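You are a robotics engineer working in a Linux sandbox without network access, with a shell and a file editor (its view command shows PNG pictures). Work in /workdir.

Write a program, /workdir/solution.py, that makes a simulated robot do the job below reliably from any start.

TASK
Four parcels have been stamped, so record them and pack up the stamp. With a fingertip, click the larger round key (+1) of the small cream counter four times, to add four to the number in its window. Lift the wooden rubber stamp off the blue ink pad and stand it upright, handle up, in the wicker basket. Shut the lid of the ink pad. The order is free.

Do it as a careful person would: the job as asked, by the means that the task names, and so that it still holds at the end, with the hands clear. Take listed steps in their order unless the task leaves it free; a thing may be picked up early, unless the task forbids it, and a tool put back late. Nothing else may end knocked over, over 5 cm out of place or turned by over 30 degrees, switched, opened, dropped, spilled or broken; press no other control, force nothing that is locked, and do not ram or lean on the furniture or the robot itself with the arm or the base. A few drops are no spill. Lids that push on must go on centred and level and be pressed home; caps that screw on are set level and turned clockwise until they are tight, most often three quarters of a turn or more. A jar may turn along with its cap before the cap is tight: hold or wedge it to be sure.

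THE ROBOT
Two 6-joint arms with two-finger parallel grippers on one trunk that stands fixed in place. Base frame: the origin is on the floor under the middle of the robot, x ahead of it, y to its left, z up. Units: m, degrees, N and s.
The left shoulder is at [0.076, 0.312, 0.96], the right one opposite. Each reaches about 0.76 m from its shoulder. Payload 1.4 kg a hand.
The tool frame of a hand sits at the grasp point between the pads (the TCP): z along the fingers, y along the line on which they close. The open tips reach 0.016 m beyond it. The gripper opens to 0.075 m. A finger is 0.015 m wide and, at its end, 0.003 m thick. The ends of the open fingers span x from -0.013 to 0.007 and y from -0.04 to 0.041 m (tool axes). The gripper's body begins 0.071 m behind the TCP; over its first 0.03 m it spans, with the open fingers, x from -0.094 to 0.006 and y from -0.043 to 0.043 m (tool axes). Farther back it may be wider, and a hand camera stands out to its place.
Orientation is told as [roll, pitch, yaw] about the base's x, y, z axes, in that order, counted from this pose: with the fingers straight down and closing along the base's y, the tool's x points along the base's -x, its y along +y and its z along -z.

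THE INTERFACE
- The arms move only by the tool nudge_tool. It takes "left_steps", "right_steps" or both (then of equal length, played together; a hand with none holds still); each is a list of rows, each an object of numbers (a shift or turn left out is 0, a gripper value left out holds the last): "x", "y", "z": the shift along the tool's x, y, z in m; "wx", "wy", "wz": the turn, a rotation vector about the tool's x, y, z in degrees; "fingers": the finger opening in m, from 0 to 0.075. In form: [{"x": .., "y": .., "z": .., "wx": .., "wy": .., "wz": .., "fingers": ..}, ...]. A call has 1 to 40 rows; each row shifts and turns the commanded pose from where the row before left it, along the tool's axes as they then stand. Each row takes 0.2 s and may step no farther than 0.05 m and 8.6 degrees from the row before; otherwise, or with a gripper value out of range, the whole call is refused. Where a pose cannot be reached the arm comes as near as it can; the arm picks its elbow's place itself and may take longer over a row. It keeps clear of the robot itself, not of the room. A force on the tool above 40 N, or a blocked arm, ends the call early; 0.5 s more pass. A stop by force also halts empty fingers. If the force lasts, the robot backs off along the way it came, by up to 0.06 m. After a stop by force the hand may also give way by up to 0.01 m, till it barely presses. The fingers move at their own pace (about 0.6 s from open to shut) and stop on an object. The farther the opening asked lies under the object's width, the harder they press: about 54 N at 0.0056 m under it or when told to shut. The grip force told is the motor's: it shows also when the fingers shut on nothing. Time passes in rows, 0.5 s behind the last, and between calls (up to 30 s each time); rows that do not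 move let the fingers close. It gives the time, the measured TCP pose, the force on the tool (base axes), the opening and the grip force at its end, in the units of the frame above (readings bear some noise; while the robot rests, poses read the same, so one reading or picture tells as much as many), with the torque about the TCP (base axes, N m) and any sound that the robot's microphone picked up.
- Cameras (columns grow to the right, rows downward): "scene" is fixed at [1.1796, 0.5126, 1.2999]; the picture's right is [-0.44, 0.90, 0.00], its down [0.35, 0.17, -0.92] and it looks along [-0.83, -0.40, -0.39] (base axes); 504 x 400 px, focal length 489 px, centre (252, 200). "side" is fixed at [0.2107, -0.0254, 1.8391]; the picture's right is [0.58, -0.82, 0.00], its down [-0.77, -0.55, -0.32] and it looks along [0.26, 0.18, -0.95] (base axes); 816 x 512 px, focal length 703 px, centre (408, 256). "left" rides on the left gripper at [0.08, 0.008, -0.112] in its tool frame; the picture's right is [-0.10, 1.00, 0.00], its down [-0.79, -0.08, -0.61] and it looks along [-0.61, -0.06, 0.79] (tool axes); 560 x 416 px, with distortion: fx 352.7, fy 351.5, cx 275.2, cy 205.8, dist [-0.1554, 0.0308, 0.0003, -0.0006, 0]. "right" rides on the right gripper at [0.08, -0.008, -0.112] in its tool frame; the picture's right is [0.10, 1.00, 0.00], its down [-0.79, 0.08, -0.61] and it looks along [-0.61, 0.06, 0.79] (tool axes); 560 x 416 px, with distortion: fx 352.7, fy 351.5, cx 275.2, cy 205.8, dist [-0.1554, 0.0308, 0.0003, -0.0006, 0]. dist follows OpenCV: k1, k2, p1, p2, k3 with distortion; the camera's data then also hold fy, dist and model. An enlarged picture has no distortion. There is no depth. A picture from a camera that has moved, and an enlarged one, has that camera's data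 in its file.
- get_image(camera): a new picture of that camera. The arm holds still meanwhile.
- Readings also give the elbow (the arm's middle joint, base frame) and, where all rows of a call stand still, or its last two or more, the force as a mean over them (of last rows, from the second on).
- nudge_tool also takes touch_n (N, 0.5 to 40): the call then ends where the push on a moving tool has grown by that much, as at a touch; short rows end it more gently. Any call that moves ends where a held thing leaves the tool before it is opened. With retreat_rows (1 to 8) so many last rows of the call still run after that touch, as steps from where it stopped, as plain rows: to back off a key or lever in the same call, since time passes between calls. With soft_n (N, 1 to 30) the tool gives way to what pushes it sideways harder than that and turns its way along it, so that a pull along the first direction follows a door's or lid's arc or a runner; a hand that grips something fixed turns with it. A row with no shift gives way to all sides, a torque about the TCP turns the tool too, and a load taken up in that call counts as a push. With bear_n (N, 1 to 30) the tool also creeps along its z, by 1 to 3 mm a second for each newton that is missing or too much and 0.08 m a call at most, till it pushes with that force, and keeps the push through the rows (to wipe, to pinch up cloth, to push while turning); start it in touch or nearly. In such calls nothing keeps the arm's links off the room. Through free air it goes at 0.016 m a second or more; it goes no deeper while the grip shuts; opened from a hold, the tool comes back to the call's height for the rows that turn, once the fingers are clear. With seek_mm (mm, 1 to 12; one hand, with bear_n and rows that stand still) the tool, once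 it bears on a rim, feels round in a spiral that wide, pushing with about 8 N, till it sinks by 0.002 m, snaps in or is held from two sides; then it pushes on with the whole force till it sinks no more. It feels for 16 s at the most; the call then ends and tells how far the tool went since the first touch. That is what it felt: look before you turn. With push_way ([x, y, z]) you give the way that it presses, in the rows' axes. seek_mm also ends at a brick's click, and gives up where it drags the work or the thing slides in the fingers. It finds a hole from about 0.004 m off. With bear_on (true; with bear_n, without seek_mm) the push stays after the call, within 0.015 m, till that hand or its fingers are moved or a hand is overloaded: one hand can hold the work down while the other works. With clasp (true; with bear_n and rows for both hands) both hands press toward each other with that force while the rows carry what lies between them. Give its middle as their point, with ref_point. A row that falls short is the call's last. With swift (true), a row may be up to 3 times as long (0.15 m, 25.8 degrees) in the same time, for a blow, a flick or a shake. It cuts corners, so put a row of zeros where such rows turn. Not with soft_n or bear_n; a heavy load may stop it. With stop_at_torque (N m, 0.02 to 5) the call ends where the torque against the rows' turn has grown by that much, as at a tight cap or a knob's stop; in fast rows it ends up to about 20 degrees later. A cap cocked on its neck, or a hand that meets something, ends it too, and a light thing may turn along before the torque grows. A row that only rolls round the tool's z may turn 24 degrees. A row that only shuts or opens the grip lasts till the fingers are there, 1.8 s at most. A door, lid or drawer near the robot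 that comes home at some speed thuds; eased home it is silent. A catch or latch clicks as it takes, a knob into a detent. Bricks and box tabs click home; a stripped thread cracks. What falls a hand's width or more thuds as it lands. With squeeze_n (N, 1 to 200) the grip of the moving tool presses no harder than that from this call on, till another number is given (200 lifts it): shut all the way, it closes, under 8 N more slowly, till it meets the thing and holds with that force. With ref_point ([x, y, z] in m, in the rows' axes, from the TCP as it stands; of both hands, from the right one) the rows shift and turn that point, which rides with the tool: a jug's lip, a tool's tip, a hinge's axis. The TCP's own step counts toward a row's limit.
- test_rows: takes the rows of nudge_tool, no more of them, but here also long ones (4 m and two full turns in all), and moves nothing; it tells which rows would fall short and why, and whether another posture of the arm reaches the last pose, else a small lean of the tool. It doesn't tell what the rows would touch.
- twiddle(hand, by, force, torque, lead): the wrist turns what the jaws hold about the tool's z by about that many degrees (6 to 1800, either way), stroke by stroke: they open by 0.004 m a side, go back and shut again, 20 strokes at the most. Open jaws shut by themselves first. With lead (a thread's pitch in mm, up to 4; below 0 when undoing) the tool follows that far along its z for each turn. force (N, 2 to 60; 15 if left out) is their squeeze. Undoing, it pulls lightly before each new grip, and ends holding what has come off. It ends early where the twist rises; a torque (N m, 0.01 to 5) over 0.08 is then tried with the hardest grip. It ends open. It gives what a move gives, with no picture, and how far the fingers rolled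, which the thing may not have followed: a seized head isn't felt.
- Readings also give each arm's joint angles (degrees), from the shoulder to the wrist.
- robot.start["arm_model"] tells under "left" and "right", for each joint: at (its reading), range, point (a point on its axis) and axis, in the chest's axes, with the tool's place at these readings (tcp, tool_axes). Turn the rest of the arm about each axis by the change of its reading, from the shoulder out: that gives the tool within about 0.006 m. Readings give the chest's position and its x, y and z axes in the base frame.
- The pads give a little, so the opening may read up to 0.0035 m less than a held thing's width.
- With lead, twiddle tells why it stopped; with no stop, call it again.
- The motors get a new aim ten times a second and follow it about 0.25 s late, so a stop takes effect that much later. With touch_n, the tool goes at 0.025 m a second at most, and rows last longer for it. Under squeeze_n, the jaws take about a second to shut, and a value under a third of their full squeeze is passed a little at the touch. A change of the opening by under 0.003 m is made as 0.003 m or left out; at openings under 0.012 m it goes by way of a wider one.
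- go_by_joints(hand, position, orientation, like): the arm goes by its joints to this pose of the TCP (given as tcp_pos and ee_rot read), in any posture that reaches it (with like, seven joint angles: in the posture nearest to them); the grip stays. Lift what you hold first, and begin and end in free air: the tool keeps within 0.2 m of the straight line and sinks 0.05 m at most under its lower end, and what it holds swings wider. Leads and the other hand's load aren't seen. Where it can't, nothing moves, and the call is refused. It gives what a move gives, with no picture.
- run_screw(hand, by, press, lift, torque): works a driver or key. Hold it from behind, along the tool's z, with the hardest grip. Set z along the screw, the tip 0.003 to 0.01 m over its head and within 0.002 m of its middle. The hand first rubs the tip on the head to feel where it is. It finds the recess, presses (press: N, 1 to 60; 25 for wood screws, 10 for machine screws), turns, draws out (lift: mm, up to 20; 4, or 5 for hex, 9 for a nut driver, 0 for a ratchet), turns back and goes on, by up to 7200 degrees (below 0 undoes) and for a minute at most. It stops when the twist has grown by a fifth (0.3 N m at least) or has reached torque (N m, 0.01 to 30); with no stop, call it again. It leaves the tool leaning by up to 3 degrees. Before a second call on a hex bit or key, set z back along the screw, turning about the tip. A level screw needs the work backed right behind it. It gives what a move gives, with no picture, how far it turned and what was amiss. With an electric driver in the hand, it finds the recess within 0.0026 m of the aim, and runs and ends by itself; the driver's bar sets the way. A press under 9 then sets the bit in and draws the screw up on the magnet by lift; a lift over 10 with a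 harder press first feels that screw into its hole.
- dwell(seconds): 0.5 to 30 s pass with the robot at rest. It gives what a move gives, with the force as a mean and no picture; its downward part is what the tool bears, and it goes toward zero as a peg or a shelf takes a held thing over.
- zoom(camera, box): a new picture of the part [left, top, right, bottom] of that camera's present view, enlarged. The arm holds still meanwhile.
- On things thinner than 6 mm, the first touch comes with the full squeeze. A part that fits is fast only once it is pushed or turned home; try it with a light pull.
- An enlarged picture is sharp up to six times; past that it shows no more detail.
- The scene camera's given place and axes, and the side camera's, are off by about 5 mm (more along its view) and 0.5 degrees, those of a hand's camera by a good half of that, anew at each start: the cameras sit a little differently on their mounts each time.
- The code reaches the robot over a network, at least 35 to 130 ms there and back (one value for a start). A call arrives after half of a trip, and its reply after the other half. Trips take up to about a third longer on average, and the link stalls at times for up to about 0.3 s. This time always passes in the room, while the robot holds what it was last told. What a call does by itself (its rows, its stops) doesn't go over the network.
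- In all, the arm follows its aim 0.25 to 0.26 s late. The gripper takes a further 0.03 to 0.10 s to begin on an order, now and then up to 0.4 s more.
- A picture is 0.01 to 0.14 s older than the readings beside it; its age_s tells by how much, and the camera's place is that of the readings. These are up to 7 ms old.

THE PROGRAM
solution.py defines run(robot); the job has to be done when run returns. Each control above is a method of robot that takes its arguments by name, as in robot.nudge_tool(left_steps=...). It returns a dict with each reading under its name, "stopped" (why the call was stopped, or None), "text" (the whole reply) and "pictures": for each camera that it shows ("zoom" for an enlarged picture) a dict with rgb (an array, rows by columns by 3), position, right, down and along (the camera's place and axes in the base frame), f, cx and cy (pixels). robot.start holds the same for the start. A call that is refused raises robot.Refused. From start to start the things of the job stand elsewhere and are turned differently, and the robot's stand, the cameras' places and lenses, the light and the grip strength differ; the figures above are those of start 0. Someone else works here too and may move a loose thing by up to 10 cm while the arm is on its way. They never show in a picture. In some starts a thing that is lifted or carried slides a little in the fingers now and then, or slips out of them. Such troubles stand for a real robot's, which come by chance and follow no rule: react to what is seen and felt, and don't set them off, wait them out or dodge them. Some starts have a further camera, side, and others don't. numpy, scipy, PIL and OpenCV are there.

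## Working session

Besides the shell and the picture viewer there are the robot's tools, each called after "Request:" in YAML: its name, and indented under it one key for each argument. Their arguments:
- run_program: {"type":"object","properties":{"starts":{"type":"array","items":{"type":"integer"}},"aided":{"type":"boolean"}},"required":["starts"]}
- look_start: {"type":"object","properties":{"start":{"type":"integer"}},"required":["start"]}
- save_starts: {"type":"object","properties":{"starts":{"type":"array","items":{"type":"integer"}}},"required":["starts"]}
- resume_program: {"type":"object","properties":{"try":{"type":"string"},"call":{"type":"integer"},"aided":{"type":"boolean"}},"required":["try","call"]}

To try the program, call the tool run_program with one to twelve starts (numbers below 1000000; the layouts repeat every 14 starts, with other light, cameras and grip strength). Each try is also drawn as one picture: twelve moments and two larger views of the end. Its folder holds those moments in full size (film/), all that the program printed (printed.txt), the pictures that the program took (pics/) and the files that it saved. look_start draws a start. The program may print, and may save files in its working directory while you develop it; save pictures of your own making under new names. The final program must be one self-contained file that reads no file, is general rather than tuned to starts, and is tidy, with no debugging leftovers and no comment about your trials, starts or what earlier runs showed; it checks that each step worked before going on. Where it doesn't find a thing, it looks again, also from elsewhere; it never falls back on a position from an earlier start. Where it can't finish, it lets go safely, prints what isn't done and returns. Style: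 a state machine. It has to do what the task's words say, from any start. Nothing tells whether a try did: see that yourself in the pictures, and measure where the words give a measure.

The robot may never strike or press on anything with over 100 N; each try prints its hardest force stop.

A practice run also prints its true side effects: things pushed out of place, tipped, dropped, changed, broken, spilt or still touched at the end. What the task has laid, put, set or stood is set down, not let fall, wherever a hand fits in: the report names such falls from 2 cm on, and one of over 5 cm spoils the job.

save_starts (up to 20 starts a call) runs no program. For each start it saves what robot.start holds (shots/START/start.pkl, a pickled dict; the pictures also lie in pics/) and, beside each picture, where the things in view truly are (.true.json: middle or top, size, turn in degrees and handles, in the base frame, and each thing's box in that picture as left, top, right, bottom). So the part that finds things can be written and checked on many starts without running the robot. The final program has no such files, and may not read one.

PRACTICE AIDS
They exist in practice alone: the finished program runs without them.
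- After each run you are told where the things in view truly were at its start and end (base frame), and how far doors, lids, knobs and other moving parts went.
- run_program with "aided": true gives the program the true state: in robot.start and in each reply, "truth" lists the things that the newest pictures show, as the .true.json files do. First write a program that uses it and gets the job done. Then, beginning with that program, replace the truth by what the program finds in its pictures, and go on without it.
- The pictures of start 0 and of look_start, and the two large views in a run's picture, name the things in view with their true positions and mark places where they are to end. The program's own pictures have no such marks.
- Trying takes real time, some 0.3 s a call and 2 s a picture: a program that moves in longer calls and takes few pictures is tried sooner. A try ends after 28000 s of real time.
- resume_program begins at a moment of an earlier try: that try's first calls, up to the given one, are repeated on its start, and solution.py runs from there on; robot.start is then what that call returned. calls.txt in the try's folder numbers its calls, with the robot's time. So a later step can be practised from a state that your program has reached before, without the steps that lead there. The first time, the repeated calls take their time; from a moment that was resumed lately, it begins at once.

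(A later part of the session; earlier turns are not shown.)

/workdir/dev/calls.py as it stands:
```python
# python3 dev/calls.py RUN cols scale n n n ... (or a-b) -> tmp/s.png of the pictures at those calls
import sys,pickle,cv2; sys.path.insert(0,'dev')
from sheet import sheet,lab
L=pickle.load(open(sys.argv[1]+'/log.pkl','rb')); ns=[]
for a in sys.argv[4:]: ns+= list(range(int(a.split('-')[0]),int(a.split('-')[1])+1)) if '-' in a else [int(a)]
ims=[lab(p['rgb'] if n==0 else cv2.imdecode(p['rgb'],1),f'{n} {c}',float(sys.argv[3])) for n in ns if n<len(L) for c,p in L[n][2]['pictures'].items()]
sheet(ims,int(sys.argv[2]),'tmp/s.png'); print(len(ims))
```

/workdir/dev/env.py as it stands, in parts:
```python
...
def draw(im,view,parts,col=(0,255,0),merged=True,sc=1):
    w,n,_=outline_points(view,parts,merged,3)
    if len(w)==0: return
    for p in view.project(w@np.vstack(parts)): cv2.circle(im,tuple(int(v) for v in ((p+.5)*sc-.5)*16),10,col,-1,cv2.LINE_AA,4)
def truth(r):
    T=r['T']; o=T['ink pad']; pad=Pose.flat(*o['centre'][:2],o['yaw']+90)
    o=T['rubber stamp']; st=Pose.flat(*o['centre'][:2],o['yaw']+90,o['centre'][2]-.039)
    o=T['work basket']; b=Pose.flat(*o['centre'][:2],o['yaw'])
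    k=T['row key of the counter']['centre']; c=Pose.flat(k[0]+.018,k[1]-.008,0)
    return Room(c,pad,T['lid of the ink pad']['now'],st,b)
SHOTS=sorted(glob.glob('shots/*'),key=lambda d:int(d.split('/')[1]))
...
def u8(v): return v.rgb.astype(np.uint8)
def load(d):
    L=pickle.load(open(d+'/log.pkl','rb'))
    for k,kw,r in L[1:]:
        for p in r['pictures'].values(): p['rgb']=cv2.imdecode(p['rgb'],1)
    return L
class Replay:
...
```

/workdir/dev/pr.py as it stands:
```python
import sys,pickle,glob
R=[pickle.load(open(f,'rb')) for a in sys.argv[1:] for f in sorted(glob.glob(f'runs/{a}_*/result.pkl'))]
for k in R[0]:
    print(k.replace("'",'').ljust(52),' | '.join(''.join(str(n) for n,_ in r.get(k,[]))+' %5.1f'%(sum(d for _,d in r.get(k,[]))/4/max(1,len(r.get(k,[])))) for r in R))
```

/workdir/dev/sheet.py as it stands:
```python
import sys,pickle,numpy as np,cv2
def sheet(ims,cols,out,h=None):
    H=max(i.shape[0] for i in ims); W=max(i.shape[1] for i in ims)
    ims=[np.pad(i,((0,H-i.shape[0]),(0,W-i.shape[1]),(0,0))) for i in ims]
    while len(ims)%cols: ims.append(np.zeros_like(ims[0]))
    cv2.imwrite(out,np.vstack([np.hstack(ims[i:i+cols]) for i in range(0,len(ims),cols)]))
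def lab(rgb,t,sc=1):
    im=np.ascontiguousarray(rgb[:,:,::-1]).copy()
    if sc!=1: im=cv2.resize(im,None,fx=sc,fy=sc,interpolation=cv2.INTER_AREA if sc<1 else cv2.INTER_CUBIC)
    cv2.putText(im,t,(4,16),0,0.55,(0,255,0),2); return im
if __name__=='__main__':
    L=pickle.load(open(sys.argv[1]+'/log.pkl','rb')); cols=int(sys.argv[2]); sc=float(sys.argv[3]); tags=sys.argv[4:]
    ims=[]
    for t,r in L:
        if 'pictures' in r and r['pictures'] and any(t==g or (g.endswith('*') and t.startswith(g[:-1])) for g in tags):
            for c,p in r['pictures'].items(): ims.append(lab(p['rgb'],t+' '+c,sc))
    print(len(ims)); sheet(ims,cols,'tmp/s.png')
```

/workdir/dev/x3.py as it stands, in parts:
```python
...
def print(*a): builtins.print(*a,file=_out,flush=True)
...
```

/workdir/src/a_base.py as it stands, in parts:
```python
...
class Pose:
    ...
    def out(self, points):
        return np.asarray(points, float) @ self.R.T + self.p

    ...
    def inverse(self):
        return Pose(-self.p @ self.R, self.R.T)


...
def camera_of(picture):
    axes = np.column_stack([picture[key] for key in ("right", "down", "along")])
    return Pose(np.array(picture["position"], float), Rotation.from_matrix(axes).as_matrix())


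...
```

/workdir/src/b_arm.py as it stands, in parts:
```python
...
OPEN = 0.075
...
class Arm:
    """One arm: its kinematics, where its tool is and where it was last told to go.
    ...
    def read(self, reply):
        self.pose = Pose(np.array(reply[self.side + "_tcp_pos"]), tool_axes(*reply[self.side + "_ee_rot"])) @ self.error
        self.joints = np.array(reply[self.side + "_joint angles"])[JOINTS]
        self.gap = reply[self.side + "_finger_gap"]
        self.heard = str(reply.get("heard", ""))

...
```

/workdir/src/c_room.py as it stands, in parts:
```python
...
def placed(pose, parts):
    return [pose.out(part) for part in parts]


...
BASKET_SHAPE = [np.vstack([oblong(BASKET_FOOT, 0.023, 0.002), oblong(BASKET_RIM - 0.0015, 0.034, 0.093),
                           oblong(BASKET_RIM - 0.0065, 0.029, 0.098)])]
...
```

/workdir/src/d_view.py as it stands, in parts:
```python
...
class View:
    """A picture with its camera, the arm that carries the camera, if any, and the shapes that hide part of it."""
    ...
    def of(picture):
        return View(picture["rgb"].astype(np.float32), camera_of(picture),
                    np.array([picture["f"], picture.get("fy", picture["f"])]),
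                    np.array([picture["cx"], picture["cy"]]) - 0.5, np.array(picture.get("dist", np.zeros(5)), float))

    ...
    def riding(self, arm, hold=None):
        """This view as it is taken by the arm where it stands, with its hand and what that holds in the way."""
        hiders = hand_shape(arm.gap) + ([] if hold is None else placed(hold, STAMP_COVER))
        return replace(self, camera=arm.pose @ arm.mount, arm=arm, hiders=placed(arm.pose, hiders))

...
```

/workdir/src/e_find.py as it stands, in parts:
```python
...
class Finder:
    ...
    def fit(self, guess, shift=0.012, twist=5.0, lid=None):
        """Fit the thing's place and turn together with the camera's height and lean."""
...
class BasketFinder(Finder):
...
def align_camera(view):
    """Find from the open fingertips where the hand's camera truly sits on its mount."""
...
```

Request:
run_program:
  starts: [0,1,104,105,103,9]
  aided: true

```text
start 0: the program ran to its end; ended at 634 s after 417 calls; force stops 0; side effects: none; picture: runs/019_start0/film.png
truly, at the start (base frame, m): row key of the counter middle [0.542, 0.208, 0.8], slid to -0.0 (shut 0.0, open 0.002); rubber stamp middle [0.582, 0.03, 0.831], turned -90.0 degrees; work basket top [0.576, -0.178, 0.788], turned 96.0 degrees; lid of the ink pad middle [0.633, 0.03, 0.822], turned to 105.1 degrees (shut 0.0, open 180.0); work basket middle [0.576, -0.178, 0.83], turned 96.0 degrees; ink pad middle [0.582, 0.03, 0.786], turned -90.0 degrees
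truly, at the end (base frame, m): row key of the counter middle [0.531, 0.21, 0.8], slid to -0.0 (shut 0.0, open 0.002); rubber stamp middle [0.582, 0.03, 0.831], turned -90.0 degrees; work basket top [0.576, -0.178, 0.788], turned 96.0 degrees; lid of the ink pad middle [0.633, 0.03, 0.822], turned to 105.1 degrees (shut 0.0, open 180.0); zero key of the counter middle [0.526, 0.185, 0.8], slid to -0.0 (shut 0.0, open 0.002); row counter middle [0.549, 0.202, 0.79], turned -88.0 degrees; ink pad middle [0.582, 0.03, 0.786], turned -90.0 degrees; slack turn of waxed cord middle [0.836, 0.105, 0.798]; spool of waxed cord middle [0.845, 0.056, 0.815], turned 153.0 degrees; ball of ladder ribbon middle [0.813, -0.046, 0.833], turned 75.0 degrees; button blank middle [0.75, 0.52, 0.785], turned -90.0 degrees; work basket middle [0.576, -0.178, 0.83], turned 96.0 degrees; button blank middle [0.785, 0.52, 0.785], turned -90.0 degrees; wrapped ball of striped viscose middle [0.906, 0.014, 0.835], turned 73.0 degrees; spool of braided cord middle [0.958, 0.119, 0.826], turned 97.0 degrees; needle gauge middle [0.9, 0.43, 0.782], turned -90.0 degrees
truly, parts that move: row key of the counter slides from 0 (shut) to 2 (open) mm: -0 at the start, -0 to 1.2 on the way, -0 at the end; lid of the ink pad turns from 0 (shut) to 180 (open) degrees: 105.1 at the start, 105.1 to 105.1 on the way, 105.1 at the end; zero key of the counter slides from 0 (shut) to 2 (open) mm: -0 at the start, -0 to -0 on the way, -0 at the end
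{'step': '11111111111111111111', 'ramp1.5 7': '11111111211211111111', 'ramp1 9': '11111111111111111111'}

start 1: the program ran to its end; ended at 622 s after 393 calls; force stops 0; side effects: none; picture: runs/019_start1/film.png
truly, at the start (base frame, m): row key of the counter middle [0.442, 0.158, 0.8], slid to -0.0 (shut 0.0, open 0.002); rubber stamp middle [0.43, -0.116, 0.831], turned -90.0 degrees; work basket top [0.405, -0.359, 0.788], turned 74.0 degrees; lid of the ink pad middle [0.481, -0.116, 0.822], turned to 105.1 degrees (shut 0.0, open 180.0); work basket middle [0.405, -0.359, 0.83], turned 74.0 degrees; ink pad middle [0.43, -0.116, 0.786], turned -90.0 degrees; zero key of the counter middle [0.436, 0.134, 0.8], slid to -0.0 (shut 0.0, open 0.002); row counter middle [0.46, 0.15, 0.79], turned -90.0 degrees; lever of the button press middle [0.643, 0.532, 1.087], turned to -0.0 degrees (shut 0.0, open 62.0)
truly, at the end (base frame, m): row key of the counter middle [0.425, 0.165, 0.8], slid to -0.0 (shut 0.0, open 0.002); rubber stamp middle [0.43, -0.116, 0.831], turned -90.0 degrees; work basket top [0.405, -0.359, 0.788], turned 74.0 degrees; lid of the ink pad middle [0.481, -0.116, 0.822], turned to 105.1 degrees (shut 0.0, open 180.0); zero key of the counter middle [0.42, 0.14, 0.8], slid to -0.0 (shut 0.0, open 0.002); row counter middle [0.443, 0.157, 0.79], turned -88.0 degrees; work basket middle [0.405, -0.359, 0.83], turned 74.0 degrees; ink pad middle [0.43, -0.116, 0.786], turned -90.0 degrees; slack turn of waxed cord middle [0.736, 0.055, 0.798]; spool of waxed cord middle [0.745, 0.006, 0.815], turned 153.0 degrees; button blank middle [0.65, 0.47, 0.785], turned -90.0 degrees; ball of ladder ribbon middle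 [0.713, -0.096, 0.833], turned 75.0 degrees; button blank middle [0.685, 0.47, 0.785], turned -90.0 degrees; wrapped ball of striped viscose middle [0.806, -0.036, 0.835], turned 73.0 degrees; needle gauge middle [0.8, 0.38, 0.782], turned -90.0 degrees
truly, parts that move: row key of the counter slides from 0 (shut) to 2 (open) mm: -0 at the start, -0 to 1.2 on the way, -0 at the end; lid of the ink pad turns from 0 (shut) to 180 (open) degrees: 105.1 at the start, 105.1 to 105.1 on the way, 105.1 at the end; zero key of the counter slides from 0 (shut) to 2 (open) mm: -0 at the start, -0 to -0 on the way, -0 at the end; lever of the button press turns from 0 (shut) to 62 (open) degrees: -0 at the start, -0 to -0 on the way, -0 at the end
{'step': '11111111111111111111', 'ramp1.5 7': '11111111111111111111', 'ramp1 9': '11111111111111111111'}

start 104: the program ran to its end; ended at 575 s after 371 calls; force stops 0; side effects: none; picture: runs/019_start104/film.png
truly, at the start (base frame, m): row key of the counter middle [0.492, 0.208, 0.8], slid to -0.0 (shut 0.0, open 0.002); rubber stamp middle [0.48, -0.082, 0.831], turned -90.0 degrees; work basket top [0.537, -0.363, 0.788], turned 150.0 degrees; lid of the ink pad middle [0.531, -0.082, 0.822], turned to 105.1 degrees (shut 0.0, open 180.0); ink pad middle [0.48, -0.082, 0.786], turned -90.0 degrees; work basket middle [0.537, -0.363, 0.83], turned 150.0 degrees; zero key of the counter middle [0.486, 0.184, 0.8], slid to -0.0 (shut 0.0, open 0.002); row counter middle [0.51, 0.2, 0.79], turned -90.0 degrees; lever of the button press middle [0.693, 0.582, 1.087], turned to -0.0 degrees (shut 0.0, open 62.0)
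truly, at the end (base frame, m): row key of the counter middle [0.477, 0.211, 0.8], slid to -0.0 (shut 0.0, open 0.002); rubber stamp middle [0.48, -0.082, 0.831], turned -90.0 degrees; work basket top [0.537, -0.363, 0.788], turned 150.0 degrees; lid of the ink pad middle [0.531, -0.082, 0.822], turned to 105.1 degrees (shut 0.0, open 180.0); zero key of the counter middle [0.472, 0.187, 0.8], slid to -0.0 (shut 0.0, open 0.002); row counter middle [0.496, 0.204, 0.79], turned -87.0 degrees; ink pad middle [0.48, -0.082, 0.786], turned -90.0 degrees; work basket middle [0.537, -0.363, 0.83], turned 150.0 degrees; slack turn of waxed cord middle [0.786, 0.105, 0.798]; spool of waxed cord middle [0.795, 0.056, 0.815], turned 153.0 degrees; ball of ladder ribbon middle [0.763, -0.046, 0.833], turned 75.0 degrees; wrapped ball of striped viscose middle [0.856, 0.014, 0.835], turned 73.0 degrees; needle gauge middle [0.85, 0.43, 0.782], turned -90.0 degrees; spool of braided cord middle [0.908, 0.119, 0.826], turned 97.0 degrees
truly, parts that move: row key of the counter slides from 0 (shut) to 2 (open) mm: -0 at the start, -0 to 1.2 on the way, -0 at the end; lid of the ink pad turns from 0 (shut) to 180 (open) degrees: 105.1 at the start, 105.1 to 105.1 on the way, 105.1 at the end; zero key of the counter slides from 0 (shut) to 2 (open) mm: -0 at the start, -0 to -0 on the way, -0 at the end; lever of the button press turns from 0 (shut) to 62 (open) degrees: -0 at the start, -0 to -0 on the way, -0 at the end
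{'step': '11111111111111111111', 'ramp1.5 7': '11111111111111111111', 'ramp1 9': '11111111111111111111'}

start 105: the program ran to its end; ended at 584 s after 362 calls; force stops 0; side effects: none; picture: runs/019_start105/film.png
truly, at the start (base frame, m): row key of the counter middle [0.442, 0.258, 0.8], slid to -0.0 (shut 0.0, open 0.002); rubber stamp middle [0.43, -0.016, 0.831], turned -90.0 degrees; work basket top [0.427, -0.334, 0.788], turned 94.0 degrees; lid of the ink pad middle [0.481, -0.016, 0.822], turned to 105.1 degrees (shut 0.0, open 180.0); zero key of the counter middle [0.436, 0.234, 0.8], slid to -0.0 (shut 0.0, open 0.002); row counter middle [0.46, 0.25, 0.79], turned -90.0 degrees; work basket middle [0.427, -0.334, 0.83], turned 94.0 degrees; ink pad middle [0.43, -0.016, 0.786], turned -90.0 degrees
truly, at the end (base frame, m): row key of the counter middle [0.407, 0.262, 0.8], slid to -0.0 (shut 0.0, open 0.002); rubber stamp middle [0.43, -0.016, 0.831], turned -90.0 degrees; work basket top [0.427, -0.334, 0.788], turned 94.0 degrees; lid of the ink pad middle [0.481, -0.016, 0.822], turned to 105.1 degrees (shut 0.0, open 180.0); zero key of the counter middle [0.402, 0.237, 0.8], slid to -0.0 (shut 0.0, open 0.002); row counter middle [0.425, 0.255, 0.79], turned -86.0 degrees; work basket middle [0.427, -0.334, 0.83], turned 94.0 degrees; ink pad middle [0.43, -0.016, 0.786], turned -90.0 degrees; slack turn of waxed cord middle [0.736, 0.155, 0.798]; spool of waxed cord middle [0.745, 0.106, 0.815], turned 153.0 degrees; button blank middle [0.65, 0.57, 0.785], turned -90.0 degrees; ball of ladder ribbon middle [0.713, 0.004, 0.833], turned 75.0 degrees; button blank middle [0.685, 0.57, 0.785], turned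 -90.0 degrees
truly, parts that move: row key of the counter slides from 0 (shut) to 2 (open) mm: -0 at the start, -0 to 1.2 on the way, -0 at the end; lid of the ink pad turns from 0 (shut) to 180 (open) degrees: 105.1 at the start, 105.1 to 105.1 on the way, 105.1 at the end; zero key of the counter slides from 0 (shut) to 2 (open) mm: -0 at the start, -0 to -0 on the way, -0 at the end; lever of the button press turns from 0 (shut) to 62 (open) degrees: -0 at the start, -0 to -0 on the way, -0 at the end
{'step': '11111111111111111111', 'ramp1.5 7': '11111111111111111111', 'ramp1 9': '11111111111111111111'}

start 103: the program ran to its end; ended at 622 s after 381 calls; force stops 0; side effects: none; picture: runs/019_start103/film.png
truly, at the start (base frame, m): row key of the counter middle [0.492, 0.208, 0.8], slid to -0.0 (shut 0.0, open 0.002); rubber stamp middle [0.449, 0.03, 0.831], turned -90.0 degrees; work basket top [0.431, -0.175, 0.788], turned 90.0 degrees; lid of the ink pad middle [0.5, 0.03, 0.822], turned to 105.1 degrees (shut 0.0, open 180.0); work basket middle [0.431, -0.175, 0.83], turned 90.0 degrees; ink pad middle [0.449, 0.03, 0.786], turned -90.0 degrees; zero key of the counter middle [0.486, 0.184, 0.8], slid to -0.0 (shut 0.0, open 0.002); row counter middle [0.51, 0.2, 0.79], turned -90.0 degrees
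truly, at the end (base frame, m): row key of the counter middle [0.475, 0.212, 0.8], slid to -0.0 (shut 0.0, open 0.002); rubber stamp middle [0.449, 0.03, 0.831], turned -90.0 degrees; work basket top [0.431, -0.175, 0.788], turned 90.0 degrees; lid of the ink pad middle [0.5, 0.03, 0.822], turned to 105.1 degrees (shut 0.0, open 180.0); zero key of the counter middle [0.47, 0.187, 0.8], slid to -0.0 (shut 0.0, open 0.002); row counter middle [0.493, 0.204, 0.79], turned -88.0 degrees; ink pad middle [0.449, 0.03, 0.786], turned -90.0 degrees; work basket middle [0.431, -0.175, 0.83], turned 90.0 degrees; slack turn of waxed cord middle [0.786, 0.105, 0.798]; spool of waxed cord middle [0.795, 0.056, 0.815], turned 153.0 degrees; ball of ladder ribbon middle [0.763, -0.046, 0.833], turned 75.0 degrees; wrapped ball of striped viscose middle [0.856, 0.014, 0.835], turned 73.0 degrees; needle gauge middle [0.85, 0.43, 0.782], turned -90.0 degrees
truly, parts that move: row key of the counter slides from 0 (shut) to 2 (open) mm: -0 at the start, -0 to 1.1 on the way, -0 at the end; lid of the ink pad turns from 0 (shut) to 180 (open) degrees: 105.1 at the start, 105.1 to 105.1 on the way, 105.1 at the end; zero key of the counter slides from 0 (shut) to 2 (open) mm: -0 at the start, -0 to -0 on the way, -0 at the end
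{'step': '11111111111111111111', 'ramp1.5 7': '11111111111111111111', 'ramp1 9': '11111111111111111111'}

start 9: the program ran to its end; ended at 589 s after 373 calls; force stops 0; side effects: none; picture: runs/019_start9/film.png
truly, at the start (base frame, m): row key of the counter middle [0.492, 0.158, 0.8], slid to -0.0 (shut 0.0, open 0.002); rubber stamp middle [0.508, -0.02, 0.831], turned -90.0 degrees; work basket top [0.514, -0.266, 0.788], turned -61.0 degrees; lid of the ink pad middle [0.559, -0.02, 0.822], turned to 105.1 degrees (shut 0.0, open 180.0); work basket middle [0.514, -0.266, 0.83], turned -61.0 degrees; ink pad middle [0.508, -0.02, 0.786], turned -90.0 degrees; zero key of the counter middle [0.486, 0.134, 0.8], slid to -0.0 (shut 0.0, open 0.002); lever of the button press middle [0.693, 0.532, 1.087], turned to -0.0 degrees (shut 0.0, open 62.0)
truly, at the end (base frame, m): row key of the counter middle [0.483, 0.163, 0.8], slid to -0.0 (shut 0.0, open 0.002); rubber stamp middle [0.508, -0.02, 0.831], turned -90.0 degrees; work basket top [0.514, -0.266, 0.788], turned -61.0 degrees; lid of the ink pad middle [0.559, -0.02, 0.822], turned to 105.1 degrees (shut 0.0, open 180.0); zero key of the counter middle [0.478, 0.138, 0.8], slid to -0.0 (shut 0.0, open 0.002); row counter middle [0.502, 0.155, 0.79], turned -89.0 degrees; ink pad middle [0.508, -0.02, 0.786], turned -90.0 degrees; work basket middle [0.514, -0.266, 0.83], turned -61.0 degrees; slack turn of waxed cord middle [0.786, 0.055, 0.798]; spool of waxed cord middle [0.795, 0.006, 0.815], turned 153.0 degrees; ball of ladder ribbon middle [0.763, -0.096, 0.833], turned 75.0 degrees; wrapped ball of striped viscose middle [0.856, -0.036, 0.835], turned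 73.0 degrees; needle gauge middle [0.85, 0.38, 0.782], turned -90.0 degrees; spool of braided cord middle [0.908, 0.069, 0.826], turned 97.0 degrees
truly, parts that move: row key of the counter slides from 0 (shut) to 2 (open) mm: -0 at the start, -0 to 1.2 on the way, -0 at the end; lid of the ink pad turns from 0 (shut) to 180 (open) degrees: 105.1 at the start, 105.1 to 105.1 on the way, 105.1 at the end; zero key of the counter slides from 0 (shut) to 2 (open) mm: -0 at the start, -0 to -0 on the way, -0 at the end; lever of the button press turns from 0 (shut) to 62 (open) degrees: -0 at the start, -0 to -0 on the way, -0 at the end
{'step': '11111111111111111111', 'ramp1.5 7': '11111111111111111111', 'ramp1 9': '11111111111111111111'}
```

```bash
cd /workdir; python3 dev/pr.py 019 | cut -c1-230; grep -B3 -A1 "RESULT ramp1.5 7 2" runs/019_start0/notes.txt | cut -c1-140; grep -c EARLY runs/019_*/notes.txt;  python3 - <<'E'
import glob,collections
for f in sorted(glob.glob('runs/019_*/notes.txt')):
    n=[];miss=0
    for l in open(f):
        if l.startswith('RESULT step'):
            tr=[t for t in l.split()[3:] if t!='click']; n.append(len(tr))
        elif l.startswith('RESULT') and 'click' not in l: miss+=1
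    print(f,n,'ramps unheard',miss)
E
grep "RESULT step" runs/019_start0/notes.txt | head -20
```

```text
step                                                 11111111111111111111  -0.0 | 11111111111111111111  -0.0 | 11111111111111111111  -0.2 | 11111111111111111111  -0.1 | 11111111111111111111  -0.4 | 11111111111111111111  -0.2
ramp1.5 7                                            11111111211211111111  -0.3 | 11111111111111111111  -0.3 | 11111111111111111111  -0.1 | 11111111111111111111  -0.2 | 11111111111111111111  -0.5 | 11111111111111111111   0.1
ramp1 9                                              11111111111111111111  -0.1 | 11111111111111111111  -0.5 | 11111111111111111111  -0.3 | 11111111111111111111  -0.3 | 11111111111111111111  -0.7 | 11111111111111111111  -0.2
RESULT step 1 -0.0 0.1 0.3 0.8* 
  191 l counter sup 0.93 [556.5 201.4 780. ] yaw 0  err [-0.8 -0.3  1. ] [-2.   1.5  0.7] tip-key [ 1.3  1.2 19.5]
  193 l counter sup 0.97 [556.6 202.1 780. ] yaw 0  err [-0.4 -0.3  2.6] [-1.9  1.1  0.7] tip-key [ 0.2  0.7 76.1]
RESULT ramp1.5 7 2 click
  196 l counter sup 0.93 [555.8 201.4 780. ] yaw 0  err [-0.9 -0.3  0.8] [-2.1  1.5  0.7] tip-key [ 1.4  0.8 20. ]
--
RESULT step 1 -0.0 -0.0 0.1 0.7* 
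  253 l counter sup 0.93 [557.5 202.6 780. ] yaw 0  err [-1.  -0.4  1.9] [-2.2  1.6  0.8] tip-key [ 2.2  0.7 22.2]
  255 l counter sup 0.97 [557.9 202.8 780. ] yaw 0  err [-0.8 -0.4  2.6] [-1.7  1.1  0.7] tip-key [-2.1 -0.1 76.2]
RESULT ramp1.5 7 2 click
  258 l counter sup 0.93 [557.2 201.7 780. ] yaw 0  err [-1.2 -0.4  1.1] [-2.   1.5  0.7] tip-key [ 1.1  1.5 20. ]
runs/019_start0/notes.txt:0
runs/019_start1/notes.txt:0
runs/019_start103/notes.txt:0
runs/019_start104/notes.txt:0
runs/019_start105/notes.txt:0
runs/019_start9/notes.txt:0
runs/019_start0/notes.txt [4, 3, 3, 4, 5, 4, 5, 5, 4, 5, 4, 4, 6, 5, 6, 5, 7, 5, 5, 3] ramps unheard 0
runs/019_start1/notes.txt [4, 4, 2, 4, 5, 4, 4, 4, 4, 4, 2, 3, 3, 3, 3, 4, 4, 3, 3, 4] ramps unheard 0
runs/019_start103/notes.txt [5, 5, 4, 5, 5, 5, 4, 4, 5, 4, 5, 3, 5, 5, 4, 5, 5, 4, 4, 5] ramps unheard 0
runs/019_start104/notes.txt [5, 4, 4, 5, 4, 5, 3, 4, 5, 4, 5, 4, 5, 4, 4, 4, 4, 4, 4, 4] ramps unheard 0
runs/019_start105/notes.txt [4, 4, 4, 4, 4, 4, 4, 4, 4, 5, 5, 4, 4, 4, 4, 4, 4, 3, 3, 4] ramps unheard 0
runs/019_start9/notes.txt [5, 5, 5, 5, 4, 5, 5, 4, 4, 4, 4, 5, 5, 5, 4, 4, 5, 5, 5, 3] ramps unheard 0
RESULT step 1 -0.0 -0.0 -0.0 1.0* 
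RESULT step 1 -0.0 -0.0 0.6* 
RESULT step 1 -0.0 -0.0 0.8* 
RESULT step 1 -0.0 -0.0 0.4 0.6* 
RESULT step 1 -0.0 -0.0 0.1 0.1 1.2* 
RESULT step 1 -0.0 -0.0 0.4 1.2* 
RESULT step 1 -0.0 -0.0 -0.0 -0.0 0.5* 
RESULT step 1 -0.0 -0.0 0.0 0.0 0.6* 
RESULT step 1 -0.0 0.1 0.3 0.8* 
RESULT step 1 -0.0 -0.0 0.2 0.3 1.0* 
RESULT step 1 -0.0 0.1 0.1 1.2* 
RESULT step 1 -0.0 -0.0 0.1 0.7* 
RESULT step 1 -0.0 -0.0 -0.0 0.2 0.5 1.0* 
RESULT step 1 -0.0 -0.0 0.1 0.4 1.2* 
RESULT step 1 -0.0 -0.0 -0.0 0.1 0.5 1.2* 
RESULT step 1 -0.0 -0.0 -0.0 0.1 1.0* 
RESULT step 1 -0.0 -0.0 -0.0 -0.0 -0.0 0.1 1.2* 
RESULT step 1 -0.0 0.3 0.3 0.4 0.6* 
RESULT step 1 -0.0 -0.0 -0.0 0.1 0.7* 
RESULT step 1 -0.0 -0.0 0.6* 
```

```bash
cd /workdir
cut -c1-170 runs/009_start102/notes.txt | head -40; python3 dev/calls.py runs/009_start102 4 0.6 0 4-30
```

```text
SURVEY call 0 t 0 cpu 1.2
  glance ('counter', [512.0, 251.0], 0) ('pad', [481.0, 28.0], 0) ('basket', [557.0, -189.0], 0)
FIND_STAMP call 2 t 8.1 cpu 3.3
  4 basket NOT SEEN [0.21, 0.25, 0.18, 0.18, 0.51, 0.51]
  glance ('counter', [512.0, 251.0], 0) ('pad', [481.0, 28.0], 0) ('basket', [557.0, -189.0], 0)
  9 basket NOT SEEN [0.36, 0.26, 0.5, 0.5, 0.17, 0.17]
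  11 basket NOT SEEN [0.36, 0.48, 0.48, 0.21, 0.21]
  13 basket NOT SEEN [0.21, 0.36, 0.36, 0.32, 0.32]
  15 basket NOT SEEN [0.49, 0.29, 0.29, 0.35, 0.35]
  17 r basket sup 0.69 [ 539.8 -165.5  780. ] yaw 171  err [-0. -0. -0.] [-1.6 -0.3  0.5] 
  19 basket NOT SEEN [0.4, 0.12, 0.12, 0.44, 0.44]
  22 l basket sup 0.80 [ 572.8 -200.1  780. ] yaw 3  err [-0.  0. -0.] [ 0.7 -0.7 -0.2] 
  25 basket NOT SEEN [0.26, 0.52, 0.52, 0.15, 0.15]
  27 basket NOT SEEN [0.46, 0.47, 0.47, 0.33, 0.33]
  30 l basket sup 0.90 [ 573.8 -212.1  780. ] yaw 3  err [-0.  0. -0.] [ 1.7 -0.1 -0.6] 
  33 basket NOT SEEN [0.26, 0.49, 0.49, 0.2, 0.2]
  35 basket NOT SEEN [0.0]
  38 l basket sup 0.78 [ 579.5 -204.2  780. ] yaw 2  err [-0. -0. -0.] [ 1.3 -0.4 -0.5] 
  41 basket NOT SEEN [0.23, 0.51, 0.51, 0.19, 0.19]
  43 basket NOT SEEN [0.0]
  46 basket NOT SEEN [0.0]
  48 basket NOT SEEN [0.0]
  TROUBLE the basket is nowhere to be seen []
FIND_STAMP call 48 t 104.4 cpu 16.6
  51 r pad sup 0.94 [485.2  25.8 780. ] yaw -1 lid 104.1 err [-0.6 -0.  -2. ] [-0.3 -4.5  0.1] 
  53 r pad sup 0.95 [491.7  20.6 780. ] yaw -1 lid 104.8 err [-0.7 -0.  -2.4] [ 0.9 -4.6 -0.3] 
  53 r stamp sup 1.00 [494.9  20.4 792. ] yaw -1  err [-0.8 -0.  -2.9] [ 1.3 -5.  -0.5] grip-knob [   8.6    6.5 -113.9]
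GRIP_STAMP call 53 t 112.3 cpu 17.5
  55 r stamp sup 0.86 [494.8  22.4 792. ] yaw -1  err [-0.9 -0.  -3.2] [ 1.3 -4.9 -0.4] grip-knob [ -4.7  -0.1 -60. ]
  59 r stamp sup 0.88 [496.5  25.2 792. ] yaw -1  err [-1.   0.  -3.4] [ 0.9 -5.1 -0.3] grip-knob [ 0.1 -0.9 -2.2]
CARRY_STAMP call 61 t 123.5 cpu 18.5
  63 r basket sup 0.74 [ 589.1 -193.2  780. ] yaw 4  err [-1.   0.  -3.5] [ 0.4 -8.5 -0.2] 
  63 hold knob [-4.7  0.8 -2. ] axis [-20.5   1.7 -53.5] gap 0.0298 sups []
   in_hand failed
  65 hold knob [-4.7  0.8 -2. ] axis [-20.5   1.7 -53.5] gap 0.0298 sups []
SET_STAMP call 65 t 130.0 cpu 19.9
  72 hold knob [-4.6  0.8 -2.4] axis [-20.6   1.5 -53.4] gap 0.0298 sups [0.82]
CHECK_STAMP call 78 t 146.7 cpu 20.5
  80 r stamp sup 0.86 [ 594.4 -179.5  788. ] yaw -56  err [-1.2  0.  -4.3] [ 0.4 -7.9 -0.2] grip-knob [   7.5  -10.5 -113.6]
CHECK_LID call 80 t 149.0 cpu 20.8
17
```

View /workdir/tmp/s.png

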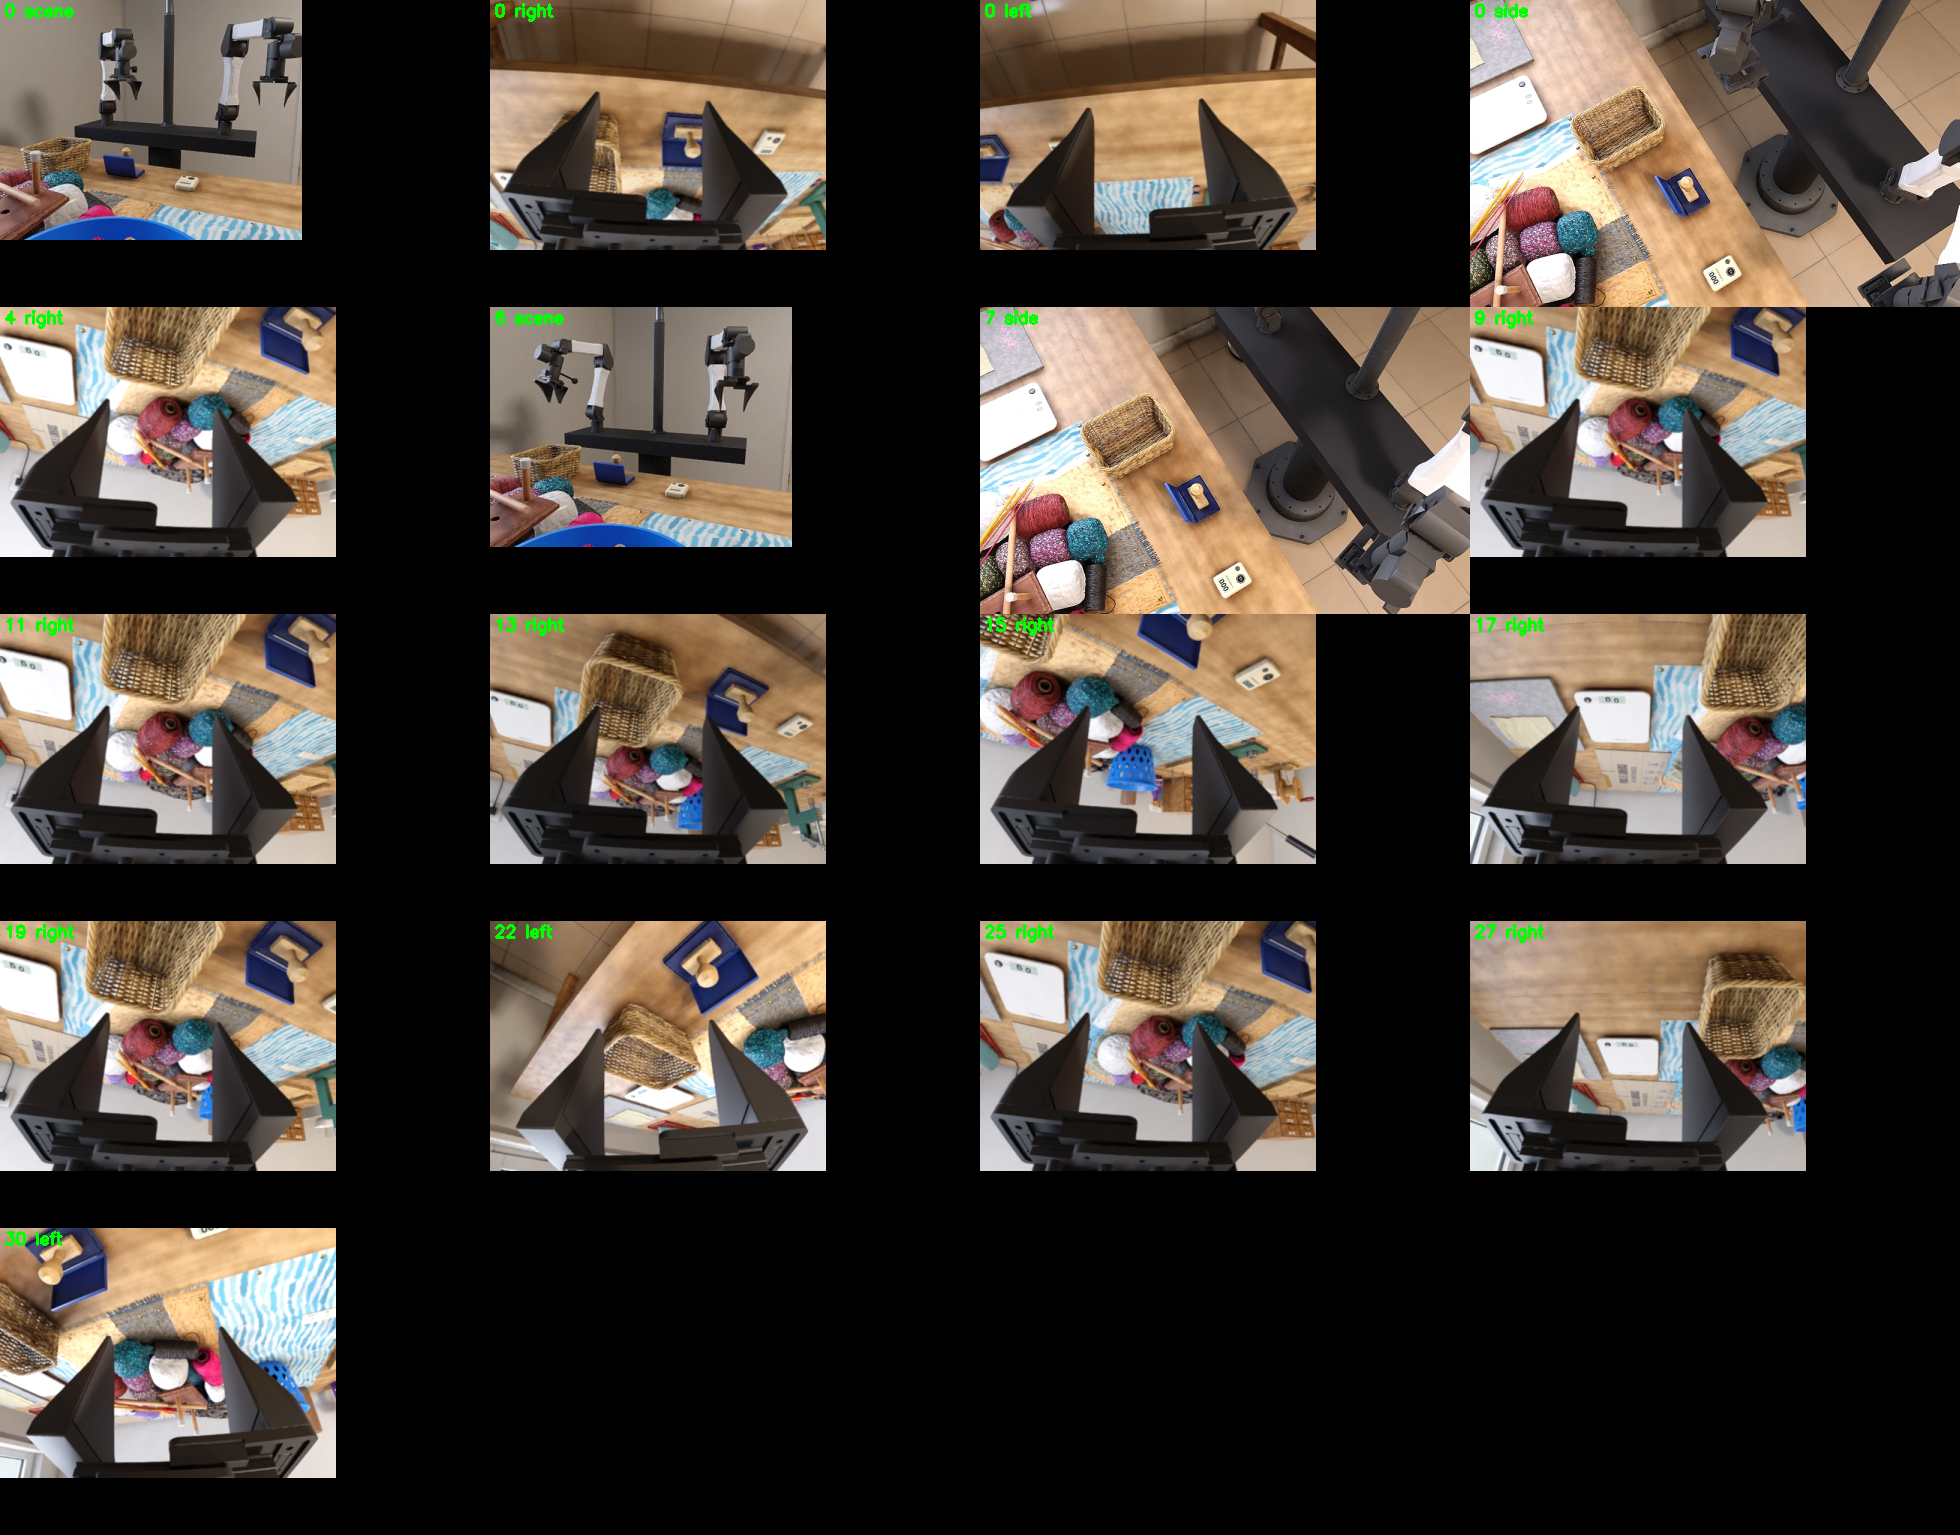

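```bash
cd /workdir && cat >> dev/env.py <<'E'
_LAY={}
def layout(start):
    k=start%14
    if k not in _LAY:
        T={}
        for d in SHOTS:
            if int(d.split('/')[1])%14==k:
                for f in glob.glob(d+'/pics/*.true.json'):
                    for o in json.load(open(f))['things']:
                        if 'centre' in o: T[o['name']]=o
        _LAY[k]=truth({'T':T})
    return replace(_LAY[k])
def startof(d): return int(d.rstrip('/').split('start')[-1])
def handviews(d):
    """(call, view) for all plain hand pictures of a run, with uncorrected arms"""
    L=load(d); rb=Replay(L); arms={s:Arm(rb,s) for s in ('left','right')}; out=[]
    for i,(k,kw,r) in enumerate(L[1:],1):
        if 'left_tcp_pos' in r:
            for a in arms.values(): a.read(r)
        if k=='get_image' and kw['camera'] in arms:
            import copy
            a=arms[kw['camera']]; p=r['pictures'][a.side]; a.pose=camera_of(p)@a.given_mount.inverse()
            v=View.of(p).riding(a)
            if a.gap>OPEN-.001 and a.mount_support<.85: align_camera(v)
            out.append((i,v.riding(copy.copy(a))))
    return out
E
cat > dev/w1.py <<'E'
exec(open('dev/env.py').read())
ims=[]
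for d,ns in (('runs/009_start102',(4,13,63)),('runs/009_start100',(4,)),('runs/009_start105',(4,)),('runs/009_start106',(4,))):
    room=layout(startof(d)); print(d,room.basket.p,room.basket.yaw)
    for i,v in handviews(d):
        if i in ns:
            f=BasketFinder(v,room); s=f.fit(room.basket); im=u8(v).copy(); draw(im,v,placed(s.error@s.pose,BASKET_SHAPE))
            ims+=[lab(im,f'{i} {s.support:.2f}',.7),lab(np.dstack([(f.edges.image*255).astype(np.uint8)]*3),'',.7)]
sheet(ims,4,'tmp/s.png')
E
python3 dev/w1.py
```

```text
runs/009_start102 [ 0.56 -0.19  0.78] 2.0
runs/009_start100 [ 0.44 -0.36  0.78] -143.0
runs/009_start105 [ 0.43 -0.33  0.78] 94.0
runs/009_start106 [ 0.51 -0.51  0.78] 109.99999999999999
```

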